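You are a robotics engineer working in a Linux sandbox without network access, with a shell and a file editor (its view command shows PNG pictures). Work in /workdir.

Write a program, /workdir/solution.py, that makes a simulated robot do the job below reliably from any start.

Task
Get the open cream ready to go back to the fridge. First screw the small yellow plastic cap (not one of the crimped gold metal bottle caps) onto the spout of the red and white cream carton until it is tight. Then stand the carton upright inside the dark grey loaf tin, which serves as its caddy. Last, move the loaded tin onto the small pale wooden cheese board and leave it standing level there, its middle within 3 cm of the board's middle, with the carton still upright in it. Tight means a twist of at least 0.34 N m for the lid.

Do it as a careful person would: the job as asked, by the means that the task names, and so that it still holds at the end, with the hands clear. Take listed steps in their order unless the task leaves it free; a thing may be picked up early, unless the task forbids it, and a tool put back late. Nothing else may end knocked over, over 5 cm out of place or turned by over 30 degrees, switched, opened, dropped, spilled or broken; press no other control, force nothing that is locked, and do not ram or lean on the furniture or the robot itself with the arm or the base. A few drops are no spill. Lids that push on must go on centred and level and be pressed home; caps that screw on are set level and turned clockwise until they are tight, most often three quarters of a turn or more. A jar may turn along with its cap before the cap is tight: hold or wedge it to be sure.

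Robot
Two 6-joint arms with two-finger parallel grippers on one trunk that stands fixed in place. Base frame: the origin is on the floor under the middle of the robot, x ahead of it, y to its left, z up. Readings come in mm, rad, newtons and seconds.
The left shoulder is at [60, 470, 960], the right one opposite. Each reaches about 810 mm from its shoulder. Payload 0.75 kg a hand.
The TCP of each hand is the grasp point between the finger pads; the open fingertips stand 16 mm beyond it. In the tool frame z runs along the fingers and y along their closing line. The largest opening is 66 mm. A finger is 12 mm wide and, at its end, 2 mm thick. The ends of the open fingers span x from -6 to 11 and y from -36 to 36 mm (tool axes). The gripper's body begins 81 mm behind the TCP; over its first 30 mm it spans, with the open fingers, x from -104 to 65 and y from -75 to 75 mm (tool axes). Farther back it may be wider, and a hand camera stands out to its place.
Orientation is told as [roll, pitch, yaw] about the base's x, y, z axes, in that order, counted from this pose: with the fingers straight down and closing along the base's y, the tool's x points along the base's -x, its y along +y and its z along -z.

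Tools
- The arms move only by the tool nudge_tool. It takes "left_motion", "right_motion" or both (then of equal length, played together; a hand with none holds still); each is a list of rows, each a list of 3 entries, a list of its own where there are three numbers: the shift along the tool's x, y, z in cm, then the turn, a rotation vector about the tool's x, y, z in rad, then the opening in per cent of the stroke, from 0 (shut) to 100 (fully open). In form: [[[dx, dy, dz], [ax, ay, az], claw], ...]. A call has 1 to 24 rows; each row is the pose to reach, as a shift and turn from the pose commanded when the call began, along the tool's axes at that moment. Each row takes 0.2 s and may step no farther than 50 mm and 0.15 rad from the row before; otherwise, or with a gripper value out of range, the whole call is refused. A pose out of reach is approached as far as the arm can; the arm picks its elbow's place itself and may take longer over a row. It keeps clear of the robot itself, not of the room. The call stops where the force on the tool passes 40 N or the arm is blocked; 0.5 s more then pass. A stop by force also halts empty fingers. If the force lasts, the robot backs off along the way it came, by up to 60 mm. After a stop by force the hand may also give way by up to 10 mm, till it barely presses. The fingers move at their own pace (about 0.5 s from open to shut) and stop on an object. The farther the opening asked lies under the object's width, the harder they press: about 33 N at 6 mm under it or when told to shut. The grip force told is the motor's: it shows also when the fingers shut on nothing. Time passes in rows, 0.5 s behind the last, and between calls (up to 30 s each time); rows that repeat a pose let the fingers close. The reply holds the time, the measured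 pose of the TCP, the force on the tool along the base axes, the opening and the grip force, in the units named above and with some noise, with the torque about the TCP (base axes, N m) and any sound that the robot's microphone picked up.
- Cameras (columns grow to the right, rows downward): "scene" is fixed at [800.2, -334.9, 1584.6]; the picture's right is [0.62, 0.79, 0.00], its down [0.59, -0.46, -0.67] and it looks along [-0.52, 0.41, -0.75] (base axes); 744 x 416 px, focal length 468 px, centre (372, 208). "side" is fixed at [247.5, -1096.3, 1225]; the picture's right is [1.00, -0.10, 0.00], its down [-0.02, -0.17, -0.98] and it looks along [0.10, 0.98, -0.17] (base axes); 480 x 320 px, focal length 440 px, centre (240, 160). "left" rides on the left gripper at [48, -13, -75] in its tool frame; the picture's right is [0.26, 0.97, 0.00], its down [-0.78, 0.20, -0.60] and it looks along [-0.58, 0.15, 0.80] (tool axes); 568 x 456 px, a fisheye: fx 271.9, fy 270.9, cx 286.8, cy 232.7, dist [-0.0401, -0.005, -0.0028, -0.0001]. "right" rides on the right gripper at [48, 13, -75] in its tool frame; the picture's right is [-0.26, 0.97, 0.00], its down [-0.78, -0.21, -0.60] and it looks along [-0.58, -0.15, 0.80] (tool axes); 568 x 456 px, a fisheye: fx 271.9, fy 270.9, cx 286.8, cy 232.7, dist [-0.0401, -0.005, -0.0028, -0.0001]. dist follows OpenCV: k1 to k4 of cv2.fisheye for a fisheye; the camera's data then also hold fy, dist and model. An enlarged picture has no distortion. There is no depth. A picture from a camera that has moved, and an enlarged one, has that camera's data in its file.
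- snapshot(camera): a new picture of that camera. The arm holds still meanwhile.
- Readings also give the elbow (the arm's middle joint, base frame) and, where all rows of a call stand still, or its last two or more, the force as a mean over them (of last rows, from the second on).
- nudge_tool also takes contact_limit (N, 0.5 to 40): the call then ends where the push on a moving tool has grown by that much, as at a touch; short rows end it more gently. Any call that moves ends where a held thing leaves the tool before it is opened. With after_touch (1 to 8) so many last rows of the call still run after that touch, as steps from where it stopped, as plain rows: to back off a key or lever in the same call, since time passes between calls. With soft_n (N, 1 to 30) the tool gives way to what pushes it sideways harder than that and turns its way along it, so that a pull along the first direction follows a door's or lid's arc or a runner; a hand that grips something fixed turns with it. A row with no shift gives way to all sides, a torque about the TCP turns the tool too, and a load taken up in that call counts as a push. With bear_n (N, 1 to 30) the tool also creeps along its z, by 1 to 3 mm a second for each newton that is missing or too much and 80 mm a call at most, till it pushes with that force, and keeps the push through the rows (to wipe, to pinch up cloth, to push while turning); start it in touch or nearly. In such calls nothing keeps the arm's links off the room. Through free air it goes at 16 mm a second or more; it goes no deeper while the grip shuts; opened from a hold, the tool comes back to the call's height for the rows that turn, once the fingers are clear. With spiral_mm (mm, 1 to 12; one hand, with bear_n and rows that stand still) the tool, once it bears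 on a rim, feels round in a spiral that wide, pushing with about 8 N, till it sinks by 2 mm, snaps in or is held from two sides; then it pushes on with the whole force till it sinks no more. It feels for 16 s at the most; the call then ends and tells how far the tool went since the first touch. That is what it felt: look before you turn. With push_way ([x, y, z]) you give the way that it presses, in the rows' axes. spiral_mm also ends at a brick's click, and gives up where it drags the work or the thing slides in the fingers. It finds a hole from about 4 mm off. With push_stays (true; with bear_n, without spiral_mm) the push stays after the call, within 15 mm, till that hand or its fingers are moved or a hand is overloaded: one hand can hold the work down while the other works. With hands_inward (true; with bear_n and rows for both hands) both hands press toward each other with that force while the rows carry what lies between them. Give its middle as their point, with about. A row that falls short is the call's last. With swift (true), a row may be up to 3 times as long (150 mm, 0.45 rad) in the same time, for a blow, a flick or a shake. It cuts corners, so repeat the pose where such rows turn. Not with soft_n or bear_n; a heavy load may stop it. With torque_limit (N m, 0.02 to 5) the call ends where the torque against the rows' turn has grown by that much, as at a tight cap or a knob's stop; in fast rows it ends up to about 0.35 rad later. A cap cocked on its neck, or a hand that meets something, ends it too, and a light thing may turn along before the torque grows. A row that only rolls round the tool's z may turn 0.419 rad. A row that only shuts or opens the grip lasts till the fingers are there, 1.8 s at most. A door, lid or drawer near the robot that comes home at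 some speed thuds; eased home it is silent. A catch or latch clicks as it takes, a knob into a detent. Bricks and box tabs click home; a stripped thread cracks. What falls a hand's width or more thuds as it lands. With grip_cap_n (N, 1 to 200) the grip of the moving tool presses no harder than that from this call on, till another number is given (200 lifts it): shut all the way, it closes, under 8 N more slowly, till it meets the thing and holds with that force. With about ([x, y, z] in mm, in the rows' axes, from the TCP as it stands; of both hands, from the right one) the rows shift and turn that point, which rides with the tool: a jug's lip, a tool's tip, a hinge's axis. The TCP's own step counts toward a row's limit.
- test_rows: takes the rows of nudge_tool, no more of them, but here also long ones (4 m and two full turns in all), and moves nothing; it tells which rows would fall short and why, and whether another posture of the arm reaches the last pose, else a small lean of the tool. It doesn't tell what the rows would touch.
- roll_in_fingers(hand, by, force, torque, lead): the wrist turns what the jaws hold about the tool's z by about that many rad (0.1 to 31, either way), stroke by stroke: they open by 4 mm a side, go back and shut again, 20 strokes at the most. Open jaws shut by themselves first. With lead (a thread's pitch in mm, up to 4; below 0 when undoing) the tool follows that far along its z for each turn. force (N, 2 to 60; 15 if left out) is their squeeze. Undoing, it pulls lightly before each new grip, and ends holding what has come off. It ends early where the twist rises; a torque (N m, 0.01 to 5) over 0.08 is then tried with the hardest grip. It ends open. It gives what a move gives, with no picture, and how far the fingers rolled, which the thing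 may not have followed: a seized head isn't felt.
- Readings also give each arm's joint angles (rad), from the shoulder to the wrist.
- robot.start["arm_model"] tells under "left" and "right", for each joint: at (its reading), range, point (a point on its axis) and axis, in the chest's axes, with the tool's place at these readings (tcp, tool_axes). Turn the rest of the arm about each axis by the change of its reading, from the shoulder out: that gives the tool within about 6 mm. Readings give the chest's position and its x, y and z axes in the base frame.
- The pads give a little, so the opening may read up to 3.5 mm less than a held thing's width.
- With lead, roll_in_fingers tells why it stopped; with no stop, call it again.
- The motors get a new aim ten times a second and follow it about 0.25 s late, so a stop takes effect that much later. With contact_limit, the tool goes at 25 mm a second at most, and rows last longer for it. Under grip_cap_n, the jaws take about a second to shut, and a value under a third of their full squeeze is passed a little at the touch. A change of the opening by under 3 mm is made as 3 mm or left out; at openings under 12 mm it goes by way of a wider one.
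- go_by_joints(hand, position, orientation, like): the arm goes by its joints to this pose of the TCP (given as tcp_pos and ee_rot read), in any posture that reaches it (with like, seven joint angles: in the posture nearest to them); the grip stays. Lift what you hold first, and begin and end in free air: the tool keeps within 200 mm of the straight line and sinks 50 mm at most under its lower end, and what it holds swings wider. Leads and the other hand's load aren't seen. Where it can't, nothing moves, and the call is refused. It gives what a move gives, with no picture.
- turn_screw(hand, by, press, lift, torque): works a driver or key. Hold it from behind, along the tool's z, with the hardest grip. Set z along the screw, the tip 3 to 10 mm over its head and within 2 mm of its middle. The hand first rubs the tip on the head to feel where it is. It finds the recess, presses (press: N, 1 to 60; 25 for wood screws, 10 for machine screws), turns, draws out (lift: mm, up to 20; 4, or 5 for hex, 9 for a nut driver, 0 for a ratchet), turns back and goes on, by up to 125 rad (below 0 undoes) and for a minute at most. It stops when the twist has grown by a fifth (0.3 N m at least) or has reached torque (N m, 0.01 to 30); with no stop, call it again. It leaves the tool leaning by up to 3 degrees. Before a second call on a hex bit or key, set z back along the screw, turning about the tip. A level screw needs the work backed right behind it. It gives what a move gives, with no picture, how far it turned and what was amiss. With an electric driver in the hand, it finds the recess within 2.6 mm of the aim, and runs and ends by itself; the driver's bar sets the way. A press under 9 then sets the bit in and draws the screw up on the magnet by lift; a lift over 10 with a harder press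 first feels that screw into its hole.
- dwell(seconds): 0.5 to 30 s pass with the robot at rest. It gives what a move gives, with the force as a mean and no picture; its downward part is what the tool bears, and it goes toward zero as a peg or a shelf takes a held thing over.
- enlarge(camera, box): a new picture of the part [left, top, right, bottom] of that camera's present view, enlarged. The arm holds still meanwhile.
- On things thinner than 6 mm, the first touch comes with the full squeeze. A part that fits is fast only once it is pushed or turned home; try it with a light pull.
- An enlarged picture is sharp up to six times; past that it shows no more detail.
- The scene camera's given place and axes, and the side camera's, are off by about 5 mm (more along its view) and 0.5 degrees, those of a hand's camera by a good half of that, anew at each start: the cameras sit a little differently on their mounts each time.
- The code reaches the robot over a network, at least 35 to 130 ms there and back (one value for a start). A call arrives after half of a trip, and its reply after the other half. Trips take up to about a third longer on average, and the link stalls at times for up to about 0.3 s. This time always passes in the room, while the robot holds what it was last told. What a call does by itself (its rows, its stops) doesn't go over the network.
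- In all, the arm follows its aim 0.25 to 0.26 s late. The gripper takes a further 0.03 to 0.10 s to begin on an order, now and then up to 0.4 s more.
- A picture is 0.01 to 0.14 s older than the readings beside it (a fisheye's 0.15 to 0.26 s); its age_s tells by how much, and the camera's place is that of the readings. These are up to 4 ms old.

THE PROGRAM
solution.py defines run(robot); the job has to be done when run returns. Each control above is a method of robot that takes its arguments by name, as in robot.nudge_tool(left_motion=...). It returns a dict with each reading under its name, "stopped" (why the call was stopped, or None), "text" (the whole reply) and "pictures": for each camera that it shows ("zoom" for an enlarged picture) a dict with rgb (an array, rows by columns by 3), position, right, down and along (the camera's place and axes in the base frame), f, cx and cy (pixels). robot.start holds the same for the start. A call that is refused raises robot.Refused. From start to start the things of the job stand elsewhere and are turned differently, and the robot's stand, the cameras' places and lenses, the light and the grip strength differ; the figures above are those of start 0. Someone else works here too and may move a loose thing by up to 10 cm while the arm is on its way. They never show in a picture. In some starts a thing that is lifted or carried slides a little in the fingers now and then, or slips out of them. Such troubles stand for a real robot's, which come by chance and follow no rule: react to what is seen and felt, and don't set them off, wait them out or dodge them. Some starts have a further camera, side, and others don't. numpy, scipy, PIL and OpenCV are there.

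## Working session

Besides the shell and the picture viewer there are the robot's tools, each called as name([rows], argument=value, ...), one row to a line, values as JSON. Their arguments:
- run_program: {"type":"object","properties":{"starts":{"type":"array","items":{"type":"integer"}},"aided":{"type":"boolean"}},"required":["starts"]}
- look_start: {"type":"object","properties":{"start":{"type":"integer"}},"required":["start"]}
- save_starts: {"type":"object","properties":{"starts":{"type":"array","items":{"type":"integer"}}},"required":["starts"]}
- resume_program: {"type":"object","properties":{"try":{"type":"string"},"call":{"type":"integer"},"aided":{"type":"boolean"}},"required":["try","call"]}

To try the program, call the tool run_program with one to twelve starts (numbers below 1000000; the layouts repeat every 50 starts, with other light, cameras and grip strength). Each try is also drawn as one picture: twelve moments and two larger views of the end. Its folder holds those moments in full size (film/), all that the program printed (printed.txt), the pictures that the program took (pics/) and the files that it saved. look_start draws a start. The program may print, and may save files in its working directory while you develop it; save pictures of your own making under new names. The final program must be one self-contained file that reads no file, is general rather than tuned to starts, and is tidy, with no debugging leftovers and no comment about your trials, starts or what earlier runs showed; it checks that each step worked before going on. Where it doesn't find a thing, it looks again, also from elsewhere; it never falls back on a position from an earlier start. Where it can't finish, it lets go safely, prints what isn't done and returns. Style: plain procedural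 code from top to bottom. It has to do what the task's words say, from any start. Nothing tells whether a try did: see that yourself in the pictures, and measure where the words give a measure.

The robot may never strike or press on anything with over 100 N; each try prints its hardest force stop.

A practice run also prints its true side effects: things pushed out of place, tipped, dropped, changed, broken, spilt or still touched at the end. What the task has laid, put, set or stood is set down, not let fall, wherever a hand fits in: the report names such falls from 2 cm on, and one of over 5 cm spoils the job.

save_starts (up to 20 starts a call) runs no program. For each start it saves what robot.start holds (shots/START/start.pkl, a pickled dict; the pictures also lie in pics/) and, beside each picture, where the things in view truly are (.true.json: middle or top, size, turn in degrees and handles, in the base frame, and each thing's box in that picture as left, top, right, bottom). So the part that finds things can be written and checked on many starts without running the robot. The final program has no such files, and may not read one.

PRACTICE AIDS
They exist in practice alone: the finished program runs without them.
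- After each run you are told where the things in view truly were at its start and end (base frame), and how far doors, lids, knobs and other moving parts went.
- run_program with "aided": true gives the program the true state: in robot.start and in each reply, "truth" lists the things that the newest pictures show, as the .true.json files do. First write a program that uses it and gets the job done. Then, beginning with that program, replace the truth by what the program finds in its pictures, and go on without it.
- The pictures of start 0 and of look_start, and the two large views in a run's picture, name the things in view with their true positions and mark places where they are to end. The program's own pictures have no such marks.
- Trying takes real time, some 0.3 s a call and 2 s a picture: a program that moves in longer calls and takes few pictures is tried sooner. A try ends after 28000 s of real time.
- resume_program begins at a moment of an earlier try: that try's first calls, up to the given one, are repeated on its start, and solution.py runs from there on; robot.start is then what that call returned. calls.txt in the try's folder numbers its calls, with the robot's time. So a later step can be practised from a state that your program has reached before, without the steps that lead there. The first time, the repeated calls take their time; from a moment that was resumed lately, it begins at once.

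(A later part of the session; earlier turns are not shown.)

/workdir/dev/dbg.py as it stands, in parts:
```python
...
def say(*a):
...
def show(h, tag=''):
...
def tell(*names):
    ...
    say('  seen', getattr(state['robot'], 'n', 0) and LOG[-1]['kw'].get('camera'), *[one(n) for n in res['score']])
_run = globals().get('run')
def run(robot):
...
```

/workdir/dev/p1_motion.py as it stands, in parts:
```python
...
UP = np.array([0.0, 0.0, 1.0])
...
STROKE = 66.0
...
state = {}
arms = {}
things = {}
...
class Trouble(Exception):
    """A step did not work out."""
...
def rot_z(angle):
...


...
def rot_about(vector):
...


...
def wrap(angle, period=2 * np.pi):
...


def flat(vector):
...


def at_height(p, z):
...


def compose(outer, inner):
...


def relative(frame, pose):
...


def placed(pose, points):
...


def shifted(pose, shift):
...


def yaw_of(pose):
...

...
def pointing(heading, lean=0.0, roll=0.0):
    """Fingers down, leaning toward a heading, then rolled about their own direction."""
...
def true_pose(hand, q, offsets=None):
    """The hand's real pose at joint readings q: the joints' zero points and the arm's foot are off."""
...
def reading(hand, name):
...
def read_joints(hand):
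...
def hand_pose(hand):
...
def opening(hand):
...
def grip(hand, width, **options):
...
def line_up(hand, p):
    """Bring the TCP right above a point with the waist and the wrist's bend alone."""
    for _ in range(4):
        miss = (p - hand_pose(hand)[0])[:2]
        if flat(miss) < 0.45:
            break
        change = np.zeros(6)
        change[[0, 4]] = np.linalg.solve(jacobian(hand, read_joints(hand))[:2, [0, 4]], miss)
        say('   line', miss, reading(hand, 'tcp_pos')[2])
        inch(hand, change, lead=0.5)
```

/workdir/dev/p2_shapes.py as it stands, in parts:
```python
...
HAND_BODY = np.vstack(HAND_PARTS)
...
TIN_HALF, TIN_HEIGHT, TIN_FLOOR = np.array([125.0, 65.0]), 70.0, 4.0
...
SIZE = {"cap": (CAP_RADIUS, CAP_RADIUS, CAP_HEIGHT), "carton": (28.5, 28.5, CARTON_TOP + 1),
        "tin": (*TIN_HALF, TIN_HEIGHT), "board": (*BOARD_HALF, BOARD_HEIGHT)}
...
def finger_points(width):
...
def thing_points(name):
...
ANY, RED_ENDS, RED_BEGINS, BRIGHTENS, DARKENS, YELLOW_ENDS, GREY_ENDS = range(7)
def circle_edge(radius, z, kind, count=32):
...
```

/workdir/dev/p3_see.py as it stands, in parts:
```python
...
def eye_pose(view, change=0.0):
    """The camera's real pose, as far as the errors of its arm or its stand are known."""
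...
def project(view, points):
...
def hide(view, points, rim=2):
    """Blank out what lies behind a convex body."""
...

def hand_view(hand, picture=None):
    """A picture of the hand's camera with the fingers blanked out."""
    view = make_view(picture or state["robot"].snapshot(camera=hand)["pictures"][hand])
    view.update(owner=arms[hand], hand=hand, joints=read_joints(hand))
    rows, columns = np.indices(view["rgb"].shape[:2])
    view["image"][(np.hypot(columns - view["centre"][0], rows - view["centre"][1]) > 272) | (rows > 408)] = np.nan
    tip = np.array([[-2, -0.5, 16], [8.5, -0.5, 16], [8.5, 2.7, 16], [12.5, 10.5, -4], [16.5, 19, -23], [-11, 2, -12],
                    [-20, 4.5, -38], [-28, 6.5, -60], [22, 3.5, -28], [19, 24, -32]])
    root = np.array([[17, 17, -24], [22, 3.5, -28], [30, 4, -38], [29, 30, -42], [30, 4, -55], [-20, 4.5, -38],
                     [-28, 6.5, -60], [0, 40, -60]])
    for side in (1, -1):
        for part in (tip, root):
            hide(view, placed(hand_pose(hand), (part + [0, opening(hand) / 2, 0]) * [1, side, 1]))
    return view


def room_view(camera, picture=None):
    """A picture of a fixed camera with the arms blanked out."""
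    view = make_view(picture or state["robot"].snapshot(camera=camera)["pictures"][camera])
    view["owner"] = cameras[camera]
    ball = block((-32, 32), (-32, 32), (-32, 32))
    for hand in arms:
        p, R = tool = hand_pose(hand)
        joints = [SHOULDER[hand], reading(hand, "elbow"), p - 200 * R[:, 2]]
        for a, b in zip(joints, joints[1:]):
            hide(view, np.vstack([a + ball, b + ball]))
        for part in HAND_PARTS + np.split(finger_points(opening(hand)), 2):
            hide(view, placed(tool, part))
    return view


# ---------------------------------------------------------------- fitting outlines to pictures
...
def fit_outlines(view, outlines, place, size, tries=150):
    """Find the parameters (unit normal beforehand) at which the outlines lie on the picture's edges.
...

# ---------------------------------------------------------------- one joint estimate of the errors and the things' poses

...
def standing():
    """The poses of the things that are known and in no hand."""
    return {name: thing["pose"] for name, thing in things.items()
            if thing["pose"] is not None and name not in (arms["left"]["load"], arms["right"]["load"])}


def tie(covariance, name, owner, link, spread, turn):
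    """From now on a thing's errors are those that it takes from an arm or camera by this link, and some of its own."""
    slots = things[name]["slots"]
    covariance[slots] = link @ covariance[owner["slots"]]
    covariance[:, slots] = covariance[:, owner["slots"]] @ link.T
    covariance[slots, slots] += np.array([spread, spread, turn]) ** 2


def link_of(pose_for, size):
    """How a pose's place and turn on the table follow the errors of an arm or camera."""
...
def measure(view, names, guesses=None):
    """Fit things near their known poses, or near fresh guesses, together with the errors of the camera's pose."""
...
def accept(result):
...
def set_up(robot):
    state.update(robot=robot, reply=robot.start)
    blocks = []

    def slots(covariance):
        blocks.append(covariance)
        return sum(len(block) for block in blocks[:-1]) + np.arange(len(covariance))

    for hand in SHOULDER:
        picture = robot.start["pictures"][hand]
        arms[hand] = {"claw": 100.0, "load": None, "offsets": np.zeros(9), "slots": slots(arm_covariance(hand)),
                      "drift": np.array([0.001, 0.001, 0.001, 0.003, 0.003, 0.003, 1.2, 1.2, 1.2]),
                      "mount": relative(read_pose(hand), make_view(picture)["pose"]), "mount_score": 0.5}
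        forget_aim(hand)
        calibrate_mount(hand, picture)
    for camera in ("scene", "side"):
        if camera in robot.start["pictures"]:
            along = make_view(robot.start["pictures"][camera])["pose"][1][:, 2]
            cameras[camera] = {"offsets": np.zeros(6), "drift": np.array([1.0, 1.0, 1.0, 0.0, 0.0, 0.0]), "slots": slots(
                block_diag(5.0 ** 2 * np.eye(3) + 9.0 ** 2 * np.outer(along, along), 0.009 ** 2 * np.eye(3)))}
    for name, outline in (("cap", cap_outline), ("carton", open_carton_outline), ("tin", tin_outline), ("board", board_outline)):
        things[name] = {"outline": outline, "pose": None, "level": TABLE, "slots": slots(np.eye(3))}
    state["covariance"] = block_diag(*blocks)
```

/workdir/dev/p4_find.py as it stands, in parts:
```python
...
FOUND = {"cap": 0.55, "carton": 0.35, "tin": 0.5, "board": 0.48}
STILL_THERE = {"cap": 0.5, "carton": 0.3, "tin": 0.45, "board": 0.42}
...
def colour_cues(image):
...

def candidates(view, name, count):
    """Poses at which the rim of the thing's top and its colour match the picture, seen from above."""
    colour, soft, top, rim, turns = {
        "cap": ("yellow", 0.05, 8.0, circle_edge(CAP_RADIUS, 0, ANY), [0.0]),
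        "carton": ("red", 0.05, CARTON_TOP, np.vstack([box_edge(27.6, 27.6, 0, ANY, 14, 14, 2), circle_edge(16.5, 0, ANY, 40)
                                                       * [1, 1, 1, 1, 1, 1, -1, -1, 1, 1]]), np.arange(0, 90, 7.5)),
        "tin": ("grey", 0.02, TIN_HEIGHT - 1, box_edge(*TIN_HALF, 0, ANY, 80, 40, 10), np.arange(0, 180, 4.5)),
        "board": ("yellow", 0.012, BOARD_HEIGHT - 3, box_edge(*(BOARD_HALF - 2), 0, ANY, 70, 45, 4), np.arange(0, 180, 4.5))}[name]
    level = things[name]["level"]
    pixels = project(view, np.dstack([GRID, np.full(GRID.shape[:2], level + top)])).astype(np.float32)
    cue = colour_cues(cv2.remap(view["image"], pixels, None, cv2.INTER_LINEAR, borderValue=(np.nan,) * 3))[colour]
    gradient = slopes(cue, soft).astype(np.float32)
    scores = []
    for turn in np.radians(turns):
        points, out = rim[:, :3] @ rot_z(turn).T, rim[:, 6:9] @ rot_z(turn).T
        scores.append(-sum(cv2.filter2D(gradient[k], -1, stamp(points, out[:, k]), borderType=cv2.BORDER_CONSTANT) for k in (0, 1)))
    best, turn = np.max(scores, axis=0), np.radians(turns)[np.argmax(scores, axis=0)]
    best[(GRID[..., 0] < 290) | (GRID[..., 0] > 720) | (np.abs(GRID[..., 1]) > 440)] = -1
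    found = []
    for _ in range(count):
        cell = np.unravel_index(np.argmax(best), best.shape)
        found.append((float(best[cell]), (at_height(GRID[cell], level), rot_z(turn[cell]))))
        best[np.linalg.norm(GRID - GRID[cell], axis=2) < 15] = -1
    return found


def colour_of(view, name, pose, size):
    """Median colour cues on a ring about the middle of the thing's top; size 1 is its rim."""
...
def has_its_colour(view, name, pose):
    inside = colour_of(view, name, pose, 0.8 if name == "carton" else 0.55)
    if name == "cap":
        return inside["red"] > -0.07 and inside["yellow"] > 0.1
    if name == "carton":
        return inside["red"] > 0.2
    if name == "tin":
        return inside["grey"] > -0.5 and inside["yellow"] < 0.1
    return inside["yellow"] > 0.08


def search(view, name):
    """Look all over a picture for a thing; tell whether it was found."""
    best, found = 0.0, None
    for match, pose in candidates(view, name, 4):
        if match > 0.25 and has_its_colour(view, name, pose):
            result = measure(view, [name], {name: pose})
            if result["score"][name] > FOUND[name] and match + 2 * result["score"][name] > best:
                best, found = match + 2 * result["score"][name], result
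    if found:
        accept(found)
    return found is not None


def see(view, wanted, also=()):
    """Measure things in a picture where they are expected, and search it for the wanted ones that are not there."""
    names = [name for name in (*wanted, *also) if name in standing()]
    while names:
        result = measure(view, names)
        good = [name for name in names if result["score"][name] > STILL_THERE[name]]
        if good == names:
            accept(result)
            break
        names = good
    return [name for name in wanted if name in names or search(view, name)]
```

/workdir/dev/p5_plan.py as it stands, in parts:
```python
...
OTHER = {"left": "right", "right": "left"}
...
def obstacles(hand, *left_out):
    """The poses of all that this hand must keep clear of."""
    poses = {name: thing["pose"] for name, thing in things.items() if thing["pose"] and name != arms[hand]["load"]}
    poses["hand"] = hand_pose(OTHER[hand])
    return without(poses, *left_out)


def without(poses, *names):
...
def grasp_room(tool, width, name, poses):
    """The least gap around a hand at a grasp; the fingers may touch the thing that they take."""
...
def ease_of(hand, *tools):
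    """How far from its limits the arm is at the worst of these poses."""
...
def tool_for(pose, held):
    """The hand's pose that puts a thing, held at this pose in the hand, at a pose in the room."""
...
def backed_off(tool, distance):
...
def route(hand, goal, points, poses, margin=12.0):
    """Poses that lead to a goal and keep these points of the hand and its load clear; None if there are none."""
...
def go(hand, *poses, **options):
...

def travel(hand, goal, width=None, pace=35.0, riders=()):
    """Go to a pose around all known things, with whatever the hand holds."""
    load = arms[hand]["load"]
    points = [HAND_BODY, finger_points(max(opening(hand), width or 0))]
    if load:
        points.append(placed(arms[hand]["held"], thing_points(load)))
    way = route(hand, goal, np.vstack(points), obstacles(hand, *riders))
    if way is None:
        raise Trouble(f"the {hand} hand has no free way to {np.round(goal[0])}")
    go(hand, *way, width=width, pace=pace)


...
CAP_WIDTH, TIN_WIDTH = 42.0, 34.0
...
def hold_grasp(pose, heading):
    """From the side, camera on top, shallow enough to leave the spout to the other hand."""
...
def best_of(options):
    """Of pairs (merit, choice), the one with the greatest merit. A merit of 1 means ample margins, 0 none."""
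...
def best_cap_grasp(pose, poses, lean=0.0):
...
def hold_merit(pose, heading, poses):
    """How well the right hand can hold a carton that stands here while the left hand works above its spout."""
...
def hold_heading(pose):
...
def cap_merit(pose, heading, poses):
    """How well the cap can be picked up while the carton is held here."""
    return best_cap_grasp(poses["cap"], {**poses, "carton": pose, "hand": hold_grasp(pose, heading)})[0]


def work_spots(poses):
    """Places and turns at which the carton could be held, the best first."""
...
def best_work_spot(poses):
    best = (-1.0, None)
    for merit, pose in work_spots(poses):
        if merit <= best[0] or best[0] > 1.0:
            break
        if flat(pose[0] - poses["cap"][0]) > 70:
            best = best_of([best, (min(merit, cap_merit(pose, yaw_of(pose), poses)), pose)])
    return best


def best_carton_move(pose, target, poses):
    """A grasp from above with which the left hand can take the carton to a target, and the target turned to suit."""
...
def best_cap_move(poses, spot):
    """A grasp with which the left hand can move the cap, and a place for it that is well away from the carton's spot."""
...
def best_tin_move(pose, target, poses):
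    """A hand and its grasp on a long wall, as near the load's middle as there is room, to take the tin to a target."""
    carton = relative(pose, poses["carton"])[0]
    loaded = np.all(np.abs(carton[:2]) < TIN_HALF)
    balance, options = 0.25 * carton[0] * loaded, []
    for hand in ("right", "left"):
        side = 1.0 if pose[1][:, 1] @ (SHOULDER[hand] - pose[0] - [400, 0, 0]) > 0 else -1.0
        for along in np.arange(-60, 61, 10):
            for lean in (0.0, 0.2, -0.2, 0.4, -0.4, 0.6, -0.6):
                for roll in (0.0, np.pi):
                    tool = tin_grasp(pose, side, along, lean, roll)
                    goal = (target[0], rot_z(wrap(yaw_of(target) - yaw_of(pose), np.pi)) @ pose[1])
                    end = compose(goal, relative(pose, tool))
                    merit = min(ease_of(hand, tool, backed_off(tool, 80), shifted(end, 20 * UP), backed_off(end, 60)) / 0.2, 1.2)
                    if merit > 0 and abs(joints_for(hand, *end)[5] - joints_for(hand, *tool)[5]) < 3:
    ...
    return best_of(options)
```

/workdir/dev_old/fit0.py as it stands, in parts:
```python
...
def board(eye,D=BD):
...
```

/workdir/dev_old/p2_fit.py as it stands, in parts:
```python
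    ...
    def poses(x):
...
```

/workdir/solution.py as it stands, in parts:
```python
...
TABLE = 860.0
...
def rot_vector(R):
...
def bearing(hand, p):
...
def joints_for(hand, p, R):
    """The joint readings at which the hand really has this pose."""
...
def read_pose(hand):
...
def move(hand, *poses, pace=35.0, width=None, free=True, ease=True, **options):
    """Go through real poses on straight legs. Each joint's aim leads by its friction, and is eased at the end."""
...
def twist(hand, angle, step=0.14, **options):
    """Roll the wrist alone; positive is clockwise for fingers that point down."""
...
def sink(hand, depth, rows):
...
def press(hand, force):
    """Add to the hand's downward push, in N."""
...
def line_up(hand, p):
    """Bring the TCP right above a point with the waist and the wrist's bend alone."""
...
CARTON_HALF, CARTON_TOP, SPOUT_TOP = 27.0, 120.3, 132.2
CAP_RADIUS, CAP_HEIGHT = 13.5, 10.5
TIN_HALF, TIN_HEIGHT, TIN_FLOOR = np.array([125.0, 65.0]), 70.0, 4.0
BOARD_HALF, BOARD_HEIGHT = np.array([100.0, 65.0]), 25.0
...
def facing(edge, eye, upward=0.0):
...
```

View /workdir/v/a.jpg

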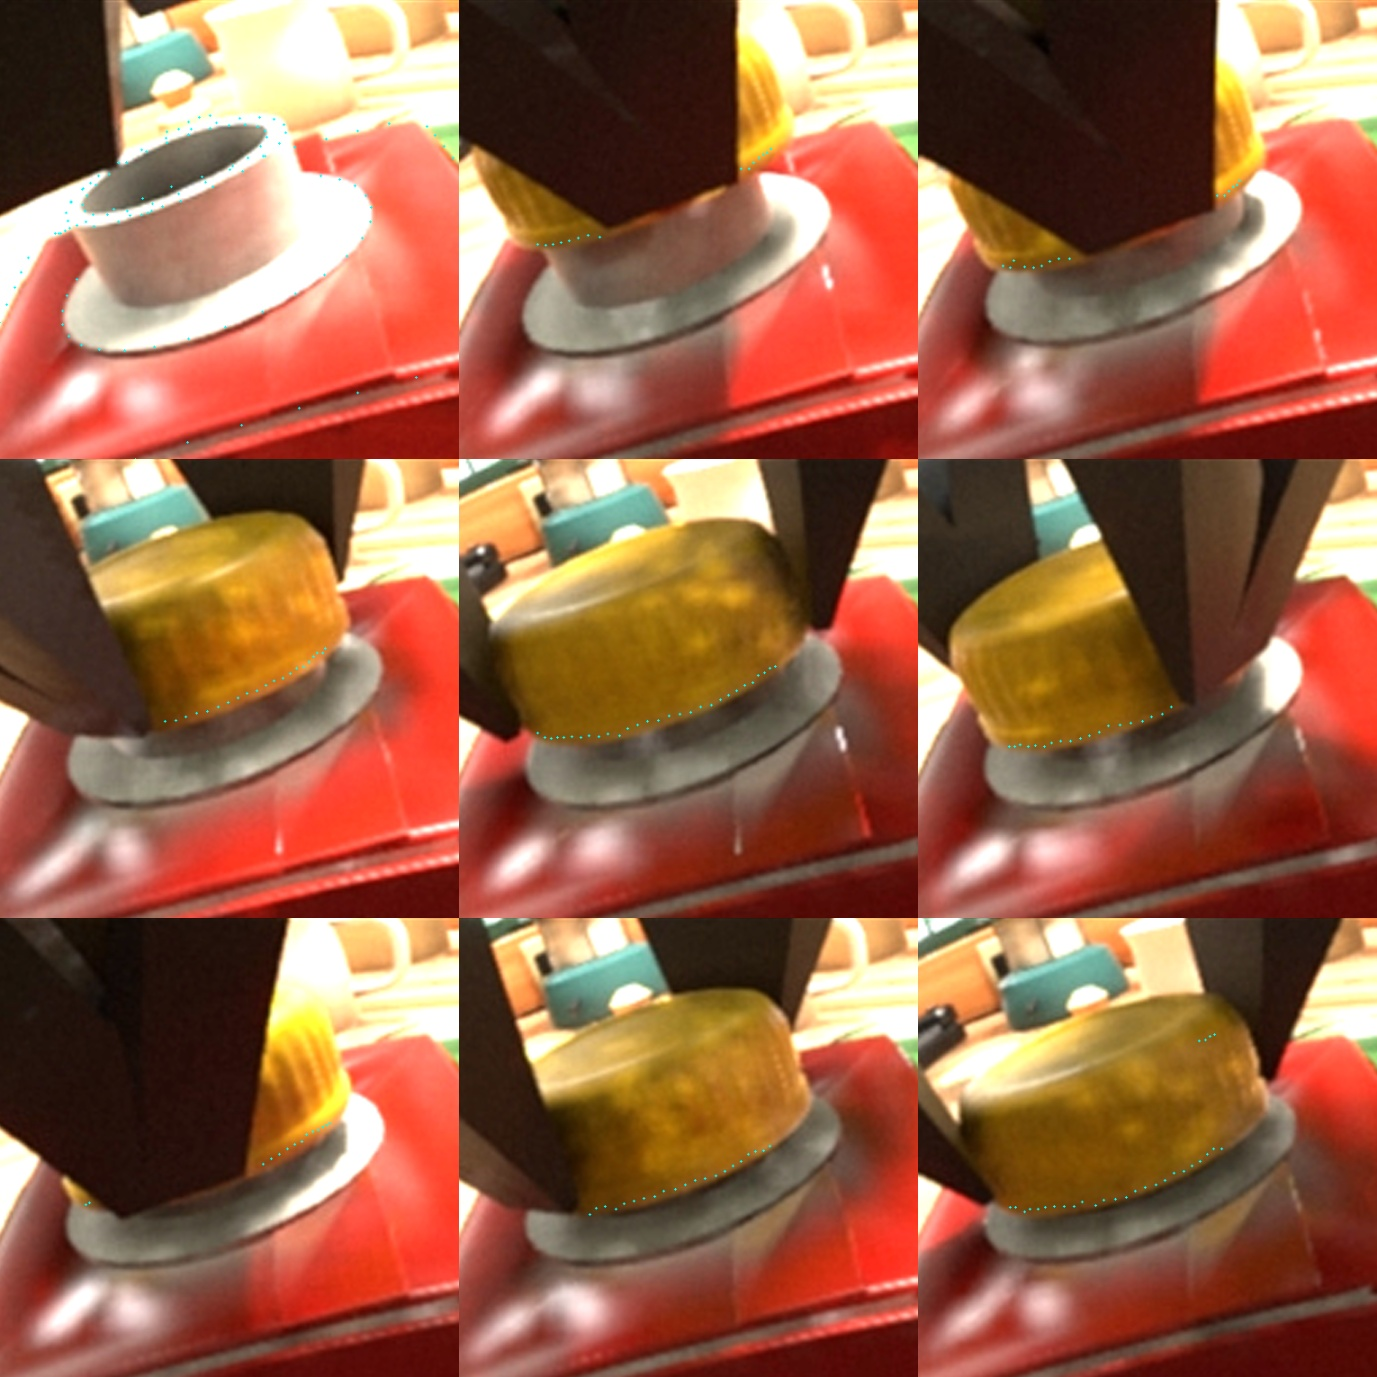

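```bash
cd /workdir && cp -r dev dev_old/c3 && python3 - <<'E'
import re
def sub(f,a,b,n=1):
    s=open(f).read(); assert s.count(a)>=1,(f,a); open(f,'w').write(s.replace(a,b) if n==0 else s.replace(a,b,n))
sub('dev/p1_motion.py',"        say('   line', miss, reading(hand, 'tcp_pos')[2])\n","")
sub('dev/p3_see.py','''    return {name: thing["pose"] for name, thing in things.items()
            if thing["pose"] is not None and name not in (arms["left"]["load"], arms["right"]["load"])}
''','''    return {name: thing["pose"] for name, thing in things.items()
            if thing["pose"] is not None and name not in (*arms["left"]["held"], *arms["right"]["held"])}
''')
sub('dev/p3_see.py','''            hide(view, placed(tool, part))
    return view
''','''            hide(view, placed(tool, part))
        hide_load(view, hand)
    return view
''')
sub('dev/p3_see.py','''def hand_view(hand, picture=None):''','''def hide_load(view, hand):
    for name, held in arms[hand]["held"].items():
        points = np.vstack([circle_edge(14.5, z, ANY)[:, :3] for z in (-0.5, 11)]) if name == "cap" else thing_points(name)
        hide(view, placed(compose(hand_pose(hand), held), points))


def hand_view(hand, picture=None):''')
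sub('dev/p3_see.py','"claw": 100.0, "load": None, "offsets"','"claw": 100.0, "load": None, "held": {}, "offsets"')
sub('dev/p3_see.py','''# ---------------------------------------------------------------- one joint''','''def measure_load(view):
    """Find how the load really sits between the fingers of the hand that took this picture; return the fit's score."""
    arm = view["owner"]
    name, held = arm["load"], arm["held"]
    spread = np.array({"cap": [2.0, 0.5, 2.5, 0.0, 0.0, 0.0], "carton": [4.0, 1.5, 4.0, 0.02, 0.05, 0.02],
                       "tin": [4.0, 2.0, 4.0, 0.05, 0.06, 0.02]}[name])

    def slid(x, pose):
        return compose((spread[:3] * x[:3], rot_about(spread[3:] * x[3:])), pose)

    x, _, [score] = fit_outlines(view, [things[name]["outline"]], lambda x: [relative(arm["mount"], slid(x, held[name]))], 6)
    if score > STILL_THERE[name]:
        arm["held"] = {other: slid(x, pose) for other, pose in held.items()}
    return score


# ---------------------------------------------------------------- one joint''')
sub('dev/p4_find.py','''    while names:
        result = measure(view, names)
''','''    while names:
        result = measure(view, names)
        for name in [name for name in wanted if name in names]:
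            freer = measure(view, names, {**result["guesses"], name: things[name]["pose"]})
            if freer["score"][name] > max(result["score"][name] + 0.05, FOUND[name]):
                result = freer
''')
sub('dev/p5_plan.py','if thing["pose"] and name != arms[hand]["load"]}','if thing["pose"] and name not in arms[hand]["held"]}')
sub('dev/p5_plan.py','''def travel(hand, goal, width=None, pace=35.0, riders=()):
    """Go to a pose around all known things, with whatever the hand holds."""
    load = arms[hand]["load"]
    points = [HAND_BODY, finger_points(max(opening(hand), width or 0))]
    if load:
        points.append(placed(arms[hand]["held"], thing_points(load)))
    way = route(hand, goal, np.vstack(points), obstacles(hand, *riders))
''','''def travel(hand, goal, width=None, pace=35.0):
    """Go to a pose around all known things, with whatever the hand holds."""
    points = [HAND_BODY, finger_points(max(opening(hand), width or 0))]
    points += [placed(held, thing_points(name)) for name, held in arms[hand]["held"].items()]
    way = route(hand, goal, np.vstack(points), obstacles(hand))
''')
sub('dev/p5_plan.py','''    return best_cap_grasp(poses["cap"], {**poses, "carton": pose, "hand": hold_grasp(pose, heading)})[0]
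''','''    if "cap" not in poses:
        return 1.5
    return best_cap_grasp(poses["cap"], {**poses, "carton": pose, "hand": hold_grasp(pose, heading)})[0]
''')
sub('dev/p5_plan.py','''        if flat(pose[0] - poses["cap"][0]) > 70:''','''        if "cap" not in poses or flat(pose[0] - poses["cap"][0]) > 70:''')
E
cat >> dev/p5_plan.py <<'E'


def best_place_in_tin(tin, held, poses):
    """Where in the tin the right hand can stand the carton: toward one end, which leaves the long wall free for a grasp."""
    options = []
    for along in (55, -55, 40, -40):
        for turn in np.radians(np.arange(0, 360, 7.5)):
            goal = compose(tin, (np.array([along, 0.0, TIN_FLOOR]), rot_z(turn)))
            tool = tool_for(goal, held)
            merit = min(ease_of("right", tool, backed_off(tool, 70), shifted(tool, 95 * UP)) / 0.17, 1.2)
            if merit > 0:
                merit = min(merit, *(grasp_room(backed_off(tool, back), STROKE, "carton", poses) / 12 for back in (0, 35, 70)))
                options.append((merit - 0.3 * abs(np.sin(2 * turn)) + 0.003 * abs(along) + 0.001 * (goal[0] - tin[0])[1], goal))
    return best_of(options)
E
cat > dev/p6_handle.py <<'E'


# ---------------------------------------------------------------- finding things

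MIRROR = {"left": 1.0, "right": -1.0}


def look(hand, *wanted):
    """Take a picture with a hand's camera; tell whether it shows all the wanted things."""
    view = hand_view(hand)
    if arms[hand]["load"]:
        measure_load(view)
        hide_load(view, hand)
    return len(see(view, wanted, [name for name in things if name not in wanted])) == len(wanted)


def park(hand):
    goal = (np.array([290.0, 340 * MIRROR[hand], 1090.0]), pointing(-0.5 * MIRROR[hand], 0.1))
    if np.linalg.norm(hand_pose(hand)[0] - goal[0]) > 30:
        travel(hand, goal, width=STROKE, pace=45)


def look_over(hand, place, *wanted):
    """Look at the table from above, from one of several places."""
    x, y, heading, lean = ((380, 130, -1.2, 0.0), (330, 130, -0.6, 0.1), (420, 280, -0.3, 0.2), (430, 40, -1.0, 0.5))[place]
    travel(hand, (np.array([x, y * MIRROR[hand], 1080.0]), pointing(heading * MIRROR[hand], lean)), width=STROKE, pace=45)
    return look(hand, *wanted)


def find(name):
    """Look for a thing with the scene camera, then with each free hand from several places."""
    if see(room_view("scene"), [name]):
        return
    for hand in ("right", "left") if name in ("tin", "board") else ("left", "right"):
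        if arms[hand]["load"] is None:
            if arms[OTHER[hand]]["load"] is None:
                park(OTHER[hand])
            found = any(look_over(hand, place, name) for place in range(4))
            park(hand)
            if found or see(room_view("scene"), [name]):
                return
    raise Trouble(f"the {name} was not found")


def survey():
    """Find all four things, and learn from them how far each hand is from where it is read."""
    for camera in cameras:
        unknown = [name for name in ("tin", "board", "carton", "cap") if things[name]["pose"] is None]
        see(room_view(camera), unknown if camera == "scene" else [], list(standing()))
    for hand in ("right", "left"):
        park(OTHER[hand])
        for place in range(4):
            look_over(hand, place, *[name for name in things if things[name]["pose"] is None])
            if np.trace(state["covariance"][np.ix_(arms[hand]["slots"][3:6], arms[hand]["slots"][3:6])]) < np.radians(2.4) ** 2:
                break
    for name in things:
        if things[name]["pose"] is None:
            find(name)


# ---------------------------------------------------------------- taking, carrying and setting down

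SQUEEZE = {"cap": 200, "carton": 15, "tin": 200}
HELD_OPENING = {"cap": (21.0, 30.0), "carton": (48.0, 61.0), "tin": (1.0, 14.0)}
SYMMETRY = {"cap": 1e-9, "carton": np.pi / 2, "tin": np.pi, "board": np.pi}


def chosen(option, what):
    merit, choice = option
    if merit < 0.1:
        raise Trouble(f"there is no room to {what}")
    return choice


def stayed(name, before):
    """Tell whether a thing is still about where it was, and keep counting its turn from the same side."""
    p, turn = things[name]["pose"][0], wrap(yaw_of(things[name]["pose"]) - yaw_of(before), SYMMETRY[name])
    things[name]["pose"] = (p, rot_z(turn) @ before[1])
    return flat(p - before[0]) < 14 and abs(turn) < 0.15


def inside(pose, name):
    return bool(np.all(np.abs(relative(things[name]["pose"], pose)[0][:2]) < SIZE[name][:2]))


def approach(hand, name, tool, width, stages):
    """Come up to a grasp in stages, measuring the thing anew at each. Returns the grasp, or None if the thing has gone."""
    planned = things[name]["pose"]
    grasp = relative(planned, tool)
    for distance in stages:
        if distance == stages[0]:
            travel(hand, backed_off(tool, distance), width=width)
        else:
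            go(hand, backed_off(tool, distance), pace=15)
        if not look(hand, name):
            go(hand, backed_off(tool, stages[0] + 30), pace=15)
            if not look(hand, name):
                find(name)
            return None
        if not stayed(name, planned):
            return None
        tool = compose(things[name]["pose"], grasp)
    go(hand, backed_off(tool, 0.85 * stages[-1]), tool, pace=8)
    return tool


def check_hold(hand):
    name = arms[hand]["load"]
    if not HELD_OPENING[name][0] < opening(hand) < HELD_OPENING[name][1]:
        arms[hand].update(load=None, held={})
        raise Trouble(f"the {name} is not in the {hand} hand")


def close_on(hand, name, tool):
    """Grip a thing, which centres it between the fingers; a carton in the tin rides along."""
    miss = relative(hand_pose(hand), tool)[0] * [1, 0, 1]
    names = [name] + ["carton"] * (name == "tin" and inside(things["carton"]["pose"], "tin"))
    arms[hand].update(load=name, held={other: shifted(relative(tool, things[other]["pose"]), miss) for other in names})
    grip(hand, 0, grip_cap_n=SQUEEZE[name])
    check_hold(hand)


def take(hand, name, choose_grasp, width, stages):
    for _ in range(4):
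        tool = approach(hand, name, choose_grasp(), width, stages)
        if tool is not None:
            return close_on(hand, name, tool)
    raise Trouble(f"the {name} was never where it had been seen")


def let_go(hand, width, distance):
    """Open the fingers, note where the load stands and draw back."""
    arm, q = arms[hand], read_joints(hand)
    for name, held in arm["held"].items():
        pose = compose(hand_pose(hand), held)
        things[name]["pose"] = (at_height(pose[0], things[name]["level"]), rot_z(yaw_of(pose)))
        link = link_of(lambda change: compose(true_pose(hand, q, arm["offsets"] + change), held), 9)
        tie(state["covariance"], name, arm, link, 4.0, 0.05)
    grip(hand, width)
    arm.update(load=None, held={})
    go(hand, backed_off(hand_pose(hand), distance), pace=15)


def carry(hand, choose_goal, base=None, clearance=14.0):
    """Lift the load a little, take it over a goal, see that the goal's base is still there, and lower it till it stands."""
    arm, name = arms[hand], arms[hand]["load"]
    go(hand, shifted(hand_pose(hand), 16 * UP), pace=8)
    check_hold(hand)
    look(hand)
    for _ in range(4):
        goal = choose_goal()
        travel(hand, shifted(tool_for(goal, arm["held"][name]), clearance * UP), pace=20)
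        check_hold(hand)
        if base is None:
            break
        before = things[base]["pose"]
        if not look(hand, base):
            find(base)
        if stayed(base, before):
            goal = compose(things[base]["pose"], relative(before, goal))
            break
    else:
        raise Trouble(f"the {base} was never where it had been seen")
    tool = tool_for(goal, arm["held"][name])
    go(hand, shifted(tool, 0.85 * clearance * UP), shifted(tool, 12 * UP), pace=12, ease=False)
    go(hand, shifted(tool, -4 * UP), pace=5, free=False)
    check_hold(hand)
    for other in arm["held"]:
        things[other]["level"] = goal[0][2] + TIN_FLOOR * (other != name)


def move_carton(target):
    take("left", "carton", lambda: chosen(best_carton_move(things["carton"]["pose"], target, obstacles("left")),
                                          "take the carton from above"), STROKE, (80, 50))
    carry("left", lambda: best_of((ease_of("left", tool_for(goal, arms["left"]["held"]["carton"])), goal) for goal in turns_of(target))[1])
    let_go("left", STROKE, 70)
E
```

```text
(no output)
```

```bash
cd /workdir && cat > dev/ed.py <<'E'
def sub(f,a,b,n=1):
    s=open(f).read(); assert s.count(a)>=1,(f,a); open(f,'w').write(s.replace(a,b) if n==0 else s.replace(a,b,n))
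def cut(f,a,b,new):
    "replace from the text a up to (not including) the text b"
    s=open(f).read(); i=s.index(a); j=s.index(b,i+1) if b else len(s); open(f,'w').write(s[:i]+new+s[j:])
E
python3 - <<'E'
import sys; sys.path.insert(0,'dev')
from ed import *
sub('dev/p3_see.py','"pose": None, "level": TABLE, "slots"','"pose": None, "slots"')
sub('dev/p3_see.py','''def tie(''','''def inside(p, name):
    return bool(np.all(np.abs((p - things[name]["pose"][0]) @ things[name]["pose"][1])[:2] < SIZE[name][:2]))


def level_at(name, p):
    """The height of what a thing at this place stands on."""
    if name in ("cap", "carton") and "tin" in standing() and inside(p, "tin"):
        return things["tin"]["pose"][0][2] + TIN_FLOOR
    return TABLE + BOARD_HEIGHT * (name != "board" and "board" in standing() and inside(p, "board"))


def tie(''')
sub('dev/p3_see.py','state.update(robot=robot, reply=robot.start)','state.update(robot=robot, reply=robot.start, cap="off")')
sub('dev/p4_find.py','def candidates(view, name, count):','def candidates(view, name, level, count):')
sub('dev/p4_find.py','    level = things[name]["level"]\n','')
cut('dev/p4_find.py','    best, found = 0.0, None','def see(','''    best, found = 0.0, None
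    for level in [TABLE] + [TABLE + BOARD_HEIGHT] * (name != "board" and things[name]["pose"] is not None):
        for match, (p, R) in candidates(view, name, level, 4):
            pose = (at_height(p, level_at(name, p)), R)
            if match > 0.25 and abs(pose[0][2] - level) < 6 and has_its_colour(view, name, pose):
                result = measure(view, [name], {name: pose})
                if result["score"][name] > FOUND[name] and match + 2 * result["score"][name] > best:
                    best, found = match + 2 * result["score"][name], result
    if found:
        accept(found)
    return found is not None


''')
sub('dev/p4_find.py','''    inside = colour_of(view, name, pose, 0.8 if name == "carton" else 0.55)''','''    cues = colour_of(view, name, pose, 0.8 if name == "carton" else 0.55)''')
s=open('dev/p4_find.py').read(); open('dev/p4_find.py','w').write(s.replace('inside["','cues["'))
sub('dev/p5_plan.py','''    carton = relative(pose, poses["carton"])[0]
    loaded = np.all(np.abs(carton[:2]) < TIN_HALF)
    balance, options = 0.25 * carton[0] * loaded, []
''','''    balance, options = 0.4 * relative(pose, poses["carton"])[0][0] * inside(poses["carton"][0], "tin"), []
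''')
cut('dev/p6_handle.py','def inside(',None,'''def check_hold(hand):
    name = arms[hand]["load"]
    if not HELD_OPENING[name][0] < opening(hand) < HELD_OPENING[name][1]:
        arms[hand].update(load=None, held={})
        raise Trouble(f"the {name} is not in the {hand} hand")


def close_on(hand, name, tool):
    """Grip a thing, which centres it between the fingers; a carton in the tin rides along."""
    miss = relative(hand_pose(hand), tool)[0] * [1, 0, 1]
    names = [name] + ["carton"] * (name == "tin" and inside(things["carton"]["pose"][0], "tin"))
    arms[hand].update(load=name, held={other: shifted(relative(tool, things[other]["pose"]), miss) for other in names})
    say('close on', name, 'miss', relative(hand_pose(hand), tool)[0])
    grip(hand, 0, grip_cap_n=SQUEEZE[name])
    show(hand, 'gripped'); tell(name)
    check_hold(hand)


def take(hand, name, tool):
    """Come up to a grasp in stages, measuring the thing anew at each, and grip it. False if it has been moved."""
    planned = things[name]["pose"]
    grasp = relative(planned, tool)
    far, near = STAGES[name]
    for distance in (far, near):
        if distance == far:
            travel(hand, backed_off(tool, far), width=WIDTH[name])
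        else:
            go(hand, backed_off(tool, near), pace=15)
        if not look(hand, name):
            go(hand, backed_off(tool, far + 30), pace=15)
            if not look(hand, name):
                find(name)
            return False
        if not stayed(name, planned):
            return False
        tool = compose(things[name]["pose"], grasp)
    go(hand, backed_off(tool, 0.85 * near), tool, pace=8)
    close_on(hand, name, tool)
    return True


def let_go(hand):
    """Open the fingers, note where the load stands and draw back."""
    arm, q, gripped = arms[hand], read_joints(hand), arms[hand]["load"]
    grip(hand, WIDTH[gripped])
    show(hand, 'let go'); tell(*arm['held'])
    for name in list(arm["held"]):
        held = arm["held"].pop(name)
        p, R = compose(true_pose(hand, q), held)
        things[name]["pose"] = (at_height(p, level_at(name, p)), rot_z(yaw_of((p, R))))
        link = link_of(lambda change: compose(true_pose(hand, q, arm["offsets"] + change), held), 9)
        tie(state["covariance"], name, arm, link, 4.0, 0.05)
    arm["load"] = None
    go(hand, backed_off(hand_pose(hand), STAGES[gripped][0]), pace=15)


def put(hand, goal, base=None, clearance=14.0):
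    """Lift the load, take it over a goal, lower it till it stands and let go. False if the goal's base has been moved."""
    arm, name = arms[hand], arms[hand]["load"]
    go(hand, shifted(hand_pose(hand), 16 * UP), pace=8)
    show(hand, 'lifted'); tell(*arm['held'])
    check_hold(hand)
    look(hand)
    travel(hand, shifted(tool_for(goal, arm["held"][name]), clearance * UP), pace=20)
    show(hand, 'over'); tell()
    check_hold(hand)
    if base:
        planned = things[base]["pose"]
        if not look(hand, base):
            find(base)
        if not stayed(base, planned):
            return False
        goal = compose(things[base]["pose"], relative(planned, goal))
    tool = tool_for(goal, arm["held"][name])
    go(hand, shifted(tool, 0.85 * clearance * UP), shifted(tool, 12 * UP), pace=12, ease=False)
    show(hand, 'low'); tell(*arm['held'])
    go(hand, shifted(tool, -4 * UP), pace=5, free=False)
    show(hand, f'down {tool[0]} goal {goal[0]}'); tell(*arm['held'])
    check_hold(hand)
    let_go(hand)
    return True


def move_carton(target):
    tool, goal = chosen(best_carton_move(things["carton"]["pose"], target, obstacles("left")), "take the carton from above")
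    if take("left", "carton", tool):
        put("left", goal)


def shift_tin(target):
    hand, tool, goal = chosen(best_tin_move(things["tin"]["pose"], target, standing()), "take the tin")
    park(OTHER[hand])
    if take(hand, "tin", tool):
        put(hand, goal)
        look(hand, "tin")
        park(hand)


def make_room():
    """Move one thing, so that one hand can hold the carton while the other picks up the cap and screws it on."""
    poses = without(standing(), "carton")
    merit, spot = best_work_spot(poses)
    spots = work_spots(without(poses, "cap"))
    say('spot', merit, spot and spot[0], len(spots))
    if merit > 0.75:
        move_carton(spot)
    elif not spots or spots[0][0] < 0.9:
        tin = poses["tin"]
        shift_tin((np.array([tin[0][0], min(tin[0][1] - 40, -130), TABLE]), rot_z(np.pi / 2)))
    else:
        merit, choice = best_cap_move(standing(), spots[0][1])
        if merit < 0.3:
            move_carton(max(spots, key=lambda spot: flat(spot[1][0] - poses["cap"][0]))[1])
        elif take("left", "cap", choice[0]):
            put("left", choice[1])


def hold_carton():
    """Take the carton from the side with the right hand, after making room for that if need be."""
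    carton, poses = things["carton"]["pose"], without(standing(), "carton")
    heading = hold_heading(carton)
    merit = min(hold_merit(carton, heading, poses), cap_merit(carton, heading, poses))
    say('as it is', merit)
    if merit < 0.5:
        park("right")
        make_room()
    else:
        park("left")
        if take("right", "carton", hold_grasp(carton, heading)) and measure_load(hand_view("right")) < STILL_THERE["carton"]:
            raise Trouble("the carton does not sit in the hand as it should")
''')
sub('dev/p6_handle.py','''SQUEEZE = {''','''WIDTH = {"cap": CAP_WIDTH, "carton": STROKE, "tin": TIN_WIDTH}
STAGES = {"cap": (50, 16), "carton": (80, 45), "tin": (80, 48)}
SQUEEZE = {''')
E
cat > dev/p7_job.py <<'E'


# ---------------------------------------------------------------- screwing the cap on

FIRST_ROLL, LAST_ROLL = -2.85, 2.8
SEATED, HOME = 129.8, 127.3
TIGHTENING = 0.42


def cap_height():
    """How high the cap's lower edge is on the carton, as the holding hand's camera sees it; infinite if it shows no cap."""
    view = hand_view("right")
    pose = compose(hand_pose("right"), arms["right"]["held"]["carton"])
    ring, heights = circle_edge(CAP_RADIUS, 0, ANY, 96), np.arange(121.0, 140.0, 0.25)
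    ring = ring[facing(ring, relative(pose, eye_pose(view))[0] - 128 * UP) > 0.3]
    pixels = project(view, placed(pose, ring[:, None, :3] + heights[:, None] * UP)).astype(np.float32)
    yellow = np.nan_to_num(colour_cues(cv2.remap(view["image"], pixels, None, cv2.INTER_LINEAR))["yellow"])
    rise = yellow[:, 8:] - np.maximum(yellow[:, :-8], 0)
    clear = rise.max(1) > max(0.3, 0.5 * rise.max())
    height = float(np.median(heights[4:-4][rise.argmax(1)][clear])) if clear.sum() > 3 else np.inf
    say('cap height', height, rise.max(), clear.sum()); tell('cap', 'carton')
    return height


def screwing_pose(spout, roll):
    return pointing(bearing("left", spout), 0.0, roll + arms["left"]["offsets"][5])


def find_spout():
    """Measure the held cap and the spout in one picture of the left hand."""
    view = hand_view("left")
    if measure_load(view) < STILL_THERE["cap"]:
        raise Trouble("the cap does not sit in the hand as it should")
    hide_load(view, "left")
    result = measure(view, ["carton"], {"carton": things["carton"]["pose"]})
    if result["score"]["carton"] < STILL_THERE["carton"]:
        raise Trouble("the spout is not where it was")
    accept(result)
    return things["carton"]["pose"][0] + SPOUT_TOP * UP


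def set_cap_on(aside):
    """Set the cap level on the spout, off its measured middle by so much along the tool's x and y, and bear on it lightly."""
    spout = things["carton"]["pose"][0] + SPOUT_TOP * UP
    R = screwing_pose(spout, FIRST_ROLL)
    travel("left", (spout + 45 * UP - 22 * R[:, 0], R))
    check_hold("left")
    spout = find_spout() + R[:, :2] @ aside
    cap = arms["left"]["held"]["cap"][0]
    on_rim = spout - R @ cap
    say('held cap', cap); tell('cap', 'carton')
    go("left", (on_rim + 20 * UP, R), (on_rim + 4 * UP, R), pace=8, ease=False)
    line_up("left", spout - hand_pose("left")[1] @ cap)
    show('left', f'hover {on_rim}'); tell('cap', 'carton')
    sink("left", hand_pose("left")[0][2] - on_rim[2] + 8, 5)
    press("left", 3)
    show('left', f'sunk {on_rim[2] - hand_pose("left")[0][2]:.1f}'); tell('cap', 'carton')
    check_hold("left")


def twist_felt():
    return float(-reading("left", "moment") @ read_pose("left")[1][:, 2])


def turn_cap(idle):
    """Turn the cap clockwise in ever smaller steps; tell whether it got tight before the wrist's end."""
    while twist_felt() < idle + TIGHTENING:
        if read_joints("left")[5] > LAST_ROLL:
            return False
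        if twist("left", float(np.clip((idle + TIGHTENING + 0.05 - twist_felt()) / 1.5, 0.05, 0.28))):
            raise Trouble("the left hand was stopped while turning the cap")
        check_hold("left")
        say('   turn', np.degrees(read_joints('left')[5]), twist_felt(), hand_pose('left')[0], hand_pose('right')[0])
    return True


def leave_cap_on():
    """Let go of the cap on the spout; from now on it is part of the carton."""
    grip("left", CAP_WIDTH)
    arms["left"].update(load=None, held={})
    things["cap"]["pose"], things["carton"]["outline"], state["cap"] = None, closed_carton_outline, "loose"
    go("left", shifted(hand_pose("left"), 45 * UP), pace=12)


def screw_on():
    """Seat the held cap and turn it; where it rides on the rim or jams high up, turn it back and aim a little aside."""
    for aside in ((0, 0), (-1.6, 0), (0.8, 1.4), (0.8, -1.4), (1.8, 0), (-1.2, 2), (-1.2, -2)):
        set_cap_on(np.array(aside, float))
        twist("left", 0.8)
        if cap_height() < SEATED:
            tight = turn_cap(min(twist_felt(), 0.12))
            if not tight or cap_height() < HOME:
                leave_cap_on()
                state["cap"] = "tight" if tight else "loose"
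                return
        twist("left", FIRST_ROLL - read_joints("left")[5])
        go("left", shifted(hand_pose("left"), 25 * UP), pace=8)
    raise Trouble("the cap does not take the thread")


def turn_further():
    """Grip the cap where it sits on the spout and go on turning; one that is not on the thread is lifted off."""
    height = cap_height()
    if height == np.inf:
        things["carton"]["outline"], state["cap"] = open_carton_outline, "off"
        raise Trouble("the cap is not on the spout")
    R = screwing_pose(things["carton"]["pose"][0], -1.5)
    for distance in (50, 18):
        travel("left", (things["carton"]["pose"][0] + (height + 17 + distance) * UP - 1.5 * R[:, 0], R), width=CAP_WIDTH)
        result = measure(hand_view("left"), ["carton"], {"carton": things["carton"]["pose"]})
        if result["score"]["carton"] > STILL_THERE["carton"]:
            accept(result)
    things["cap"]["pose"] = (things["carton"]["pose"][0] + height * UP, np.eye(3))
    tool = (things["cap"]["pose"][0] + 17 * UP - 1.5 * R[:, 0], R)
    go("left", shifted(tool, 15 * UP), tool, pace=6)
    close_on("left", "cap", tool)
    if height > SEATED:
        things["cap"]["pose"], things["carton"]["outline"], state["cap"] = None, open_carton_outline, "off"
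        go("left", shifted(hand_pose("left"), 25 * UP), pace=8)
        return
    press("left", 3)
    tight = turn_cap(0.08) and cap_height() < HOME
    leave_cap_on()
    state["cap"] = "tight" if tight else "loose"


def close_carton():
    """Take the next step toward a tight cap."""
    if state["cap"] == "off" and things["cap"]["pose"] is None and arms["left"]["load"] is None:
        find("cap")
    elif arms["right"]["load"] is None:
        hold_carton()
    elif arms["left"]["load"]:
        screw_on()
    elif state["cap"] == "loose":
        turn_further()
    else:
        take("left", "cap", chosen(best_cap_grasp(things["cap"]["pose"], obstacles("left")), "pick up the cap"))


# ---------------------------------------------------------------- the tin and the board

def carton_in_tin():
    return arms["right"]["load"] != "carton" and inside(things["carton"]["pose"][0], "tin")


def tin_on_board():
    return "tin" in standing() and flat(things["tin"]["pose"][0] - things["board"]["pose"][0]) < 20


def load_tin():
    """Take the next step toward standing the carton in the tin."""
    if arms["right"]["load"] is None:
        return hold_carton()
    park("left")
    goal = chosen(best_place_in_tin(things["tin"]["pose"], arms["right"]["held"]["carton"], obstacles("right")),
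                  "stand the carton in the tin")
    if put("right", goal, "tin", TIN_HEIGHT + 16) and not look("right", "carton", "tin"):
        raise Trouble("the carton is not seen upright in the tin")


def serve_tin():
    """Take the next step toward standing the loaded tin on the board."""
    target = shifted(things["board"]["pose"], BOARD_HEIGHT * UP)
    for hand, arm in arms.items():
        if arm["load"]:
            turn = yaw_of(compose(hand_pose(hand), arm["held"]["tin"]))
            if put(hand, (target[0], rot_z(turn + wrap(yaw_of(target) - turn, np.pi))), "board") and not look(hand, "tin", "carton"):
                raise Trouble("the loaded tin is not seen on the board")
            return
    hand, tool, _ = chosen(best_tin_move(things["tin"]["pose"], target, standing()), "take the tin")
    say('tin grasp', hand, relative(things['tin']['pose'], tool)[0], np.degrees(joints_for(hand, *tool)))
    park(OTHER[hand])
    take(hand, "tin", tool)


# ---------------------------------------------------------------- the job

def clear_hands():
    """Set down what the hands hold where it was taken, and draw them back."""
    for hand, arm in arms.items():
        name = arm["load"]
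        if name == "cap" and (things["cap"]["pose"] is None or arms["right"]["load"] and np.linalg.norm(
                hand_pose(hand)[0] - things["carton"]["pose"][0] - (SPOUT_TOP + 10) * UP) < 16):
            leave_cap_on()
        elif name and np.linalg.norm(compose(hand_pose(hand), arm["held"][name])[0] - things[name]["pose"][0]) < 10:
            let_go(hand)
        elif name:
            put(hand, things[name]["pose"])
        elif hand_pose(hand)[0][2] < 1040:
            grip(hand, max(opening(hand), TIN_WIDTH))
            move(hand, backed_off(hand_pose(hand), 60), pace=15)
        park(hand)


def look_around():
    for name in ("board", "tin", "carton", "cap"):
        if name != "cap" or state["cap"] == "off":
            find(name)


def undone():
    steps = {"the cap is not screwed on tight": state["cap"] == "tight",
             "the carton does not stand in the tin": all(things[name]["pose"] for name in ("carton", "tin")) and carton_in_tin(),
             "the tin does not stand on the board": all(things[name]["pose"] for name in ("tin", "board")) and tin_on_board()}
    return [step for step, done in steps.items() if not done]


def run(robot):
    set_up(robot)
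    work(robot, [survey])


def work(robot, chores):
    troubles = 0
    for _ in range(60):
        try:
            if chores:
                chores[0]()
                chores.pop(0)
            elif state["cap"] != "tight":
                close_carton()
            elif not carton_in_tin():
                load_tin()
            elif not tin_on_board():
                serve_tin()
            else:
                clear_hands()
                look_around()
                if not undone():
                    return print("done")
        except (Trouble, robot.Refused) as trouble:
            print("trouble:", trouble); say('TROUBLE', trouble); tell()
            troubles += 1
            chores = [clear_hands, look_around]
            if troubles > 3:
                break
    print("not done:", undone())
E
cat > b.sh <<'E'
cd /workdir; cat dev/p[1-7]_*.py "$@" dev/dbg.py > solution.py; python3 -c "import solution"
E
python3 - <<'E'
import sys; sys.path.insert(0,'dev')
from ed import *
sub('dev/dbg.py','''_run = globals()''','''_measure_load = measure_load
def measure_load(view):
    arm = view['owner']; a = arm['held'][arm['load']]; s = _measure_load(view); b = arm['held'][arm['load']]
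    say('  load', arm['load'], s, 'moved', b[0] - a[0], np.degrees(rot_vector(b[1] @ a[1].T)), 'tilt', np.degrees((hand_pose(view['hand'])[1] @ b[1])[:2, 2])); return s
_run = globals()''')
E
sh b.sh; python3 -m pyflakes solution.py 2>&1 | head
```

```text
python3.13: No module named pyflakes
```

run_program(starts=[12], aided=true)

```text
start 12: the program ran to its end; ended at 197 s after 113 calls; force stops 0; side effects: none; picture: runs/019_start12/film.png
truly, at the start (base frame, mm): light cream carton middle [393.0, 64.0, 926.0], turned -143.0 degrees; loaf tin top [347.0, -123.0, 864.0], turned 90.0 degrees; loaf tin middle [347.0, -123.0, 895.0], turned 90.0 degrees; cheese board middle [525.0, -10.0, 872.0], turned 90.0 degrees; lid middle [420.0, 250.0, 865.0], turned 90.0 degrees; butter dish middle [650.0, 110.0, 872.0], turned 90.0 degrees
truly, at the end (base frame, mm): light cream carton middle [521.0, 51.0, 955.0], turned -180.0 degrees; loaf tin top [525.0, -6.0, 889.0], turned 91.0 degrees; loaf tin middle [525.0, -6.0, 920.0], turned 91.0 degrees; cheese board middle [525.0, -10.0, 872.0], turned 90.0 degrees; lid middle [521.0, 51.0, 1020.0], turned -37.0 degrees; walnut middle [635.0, -445.0, 875.0], turned 90.0 degrees; walnut middle [650.0, -402.0, 875.0], turned 140.0 degrees
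trouble: the loaded tin is not seen on the board
done
```

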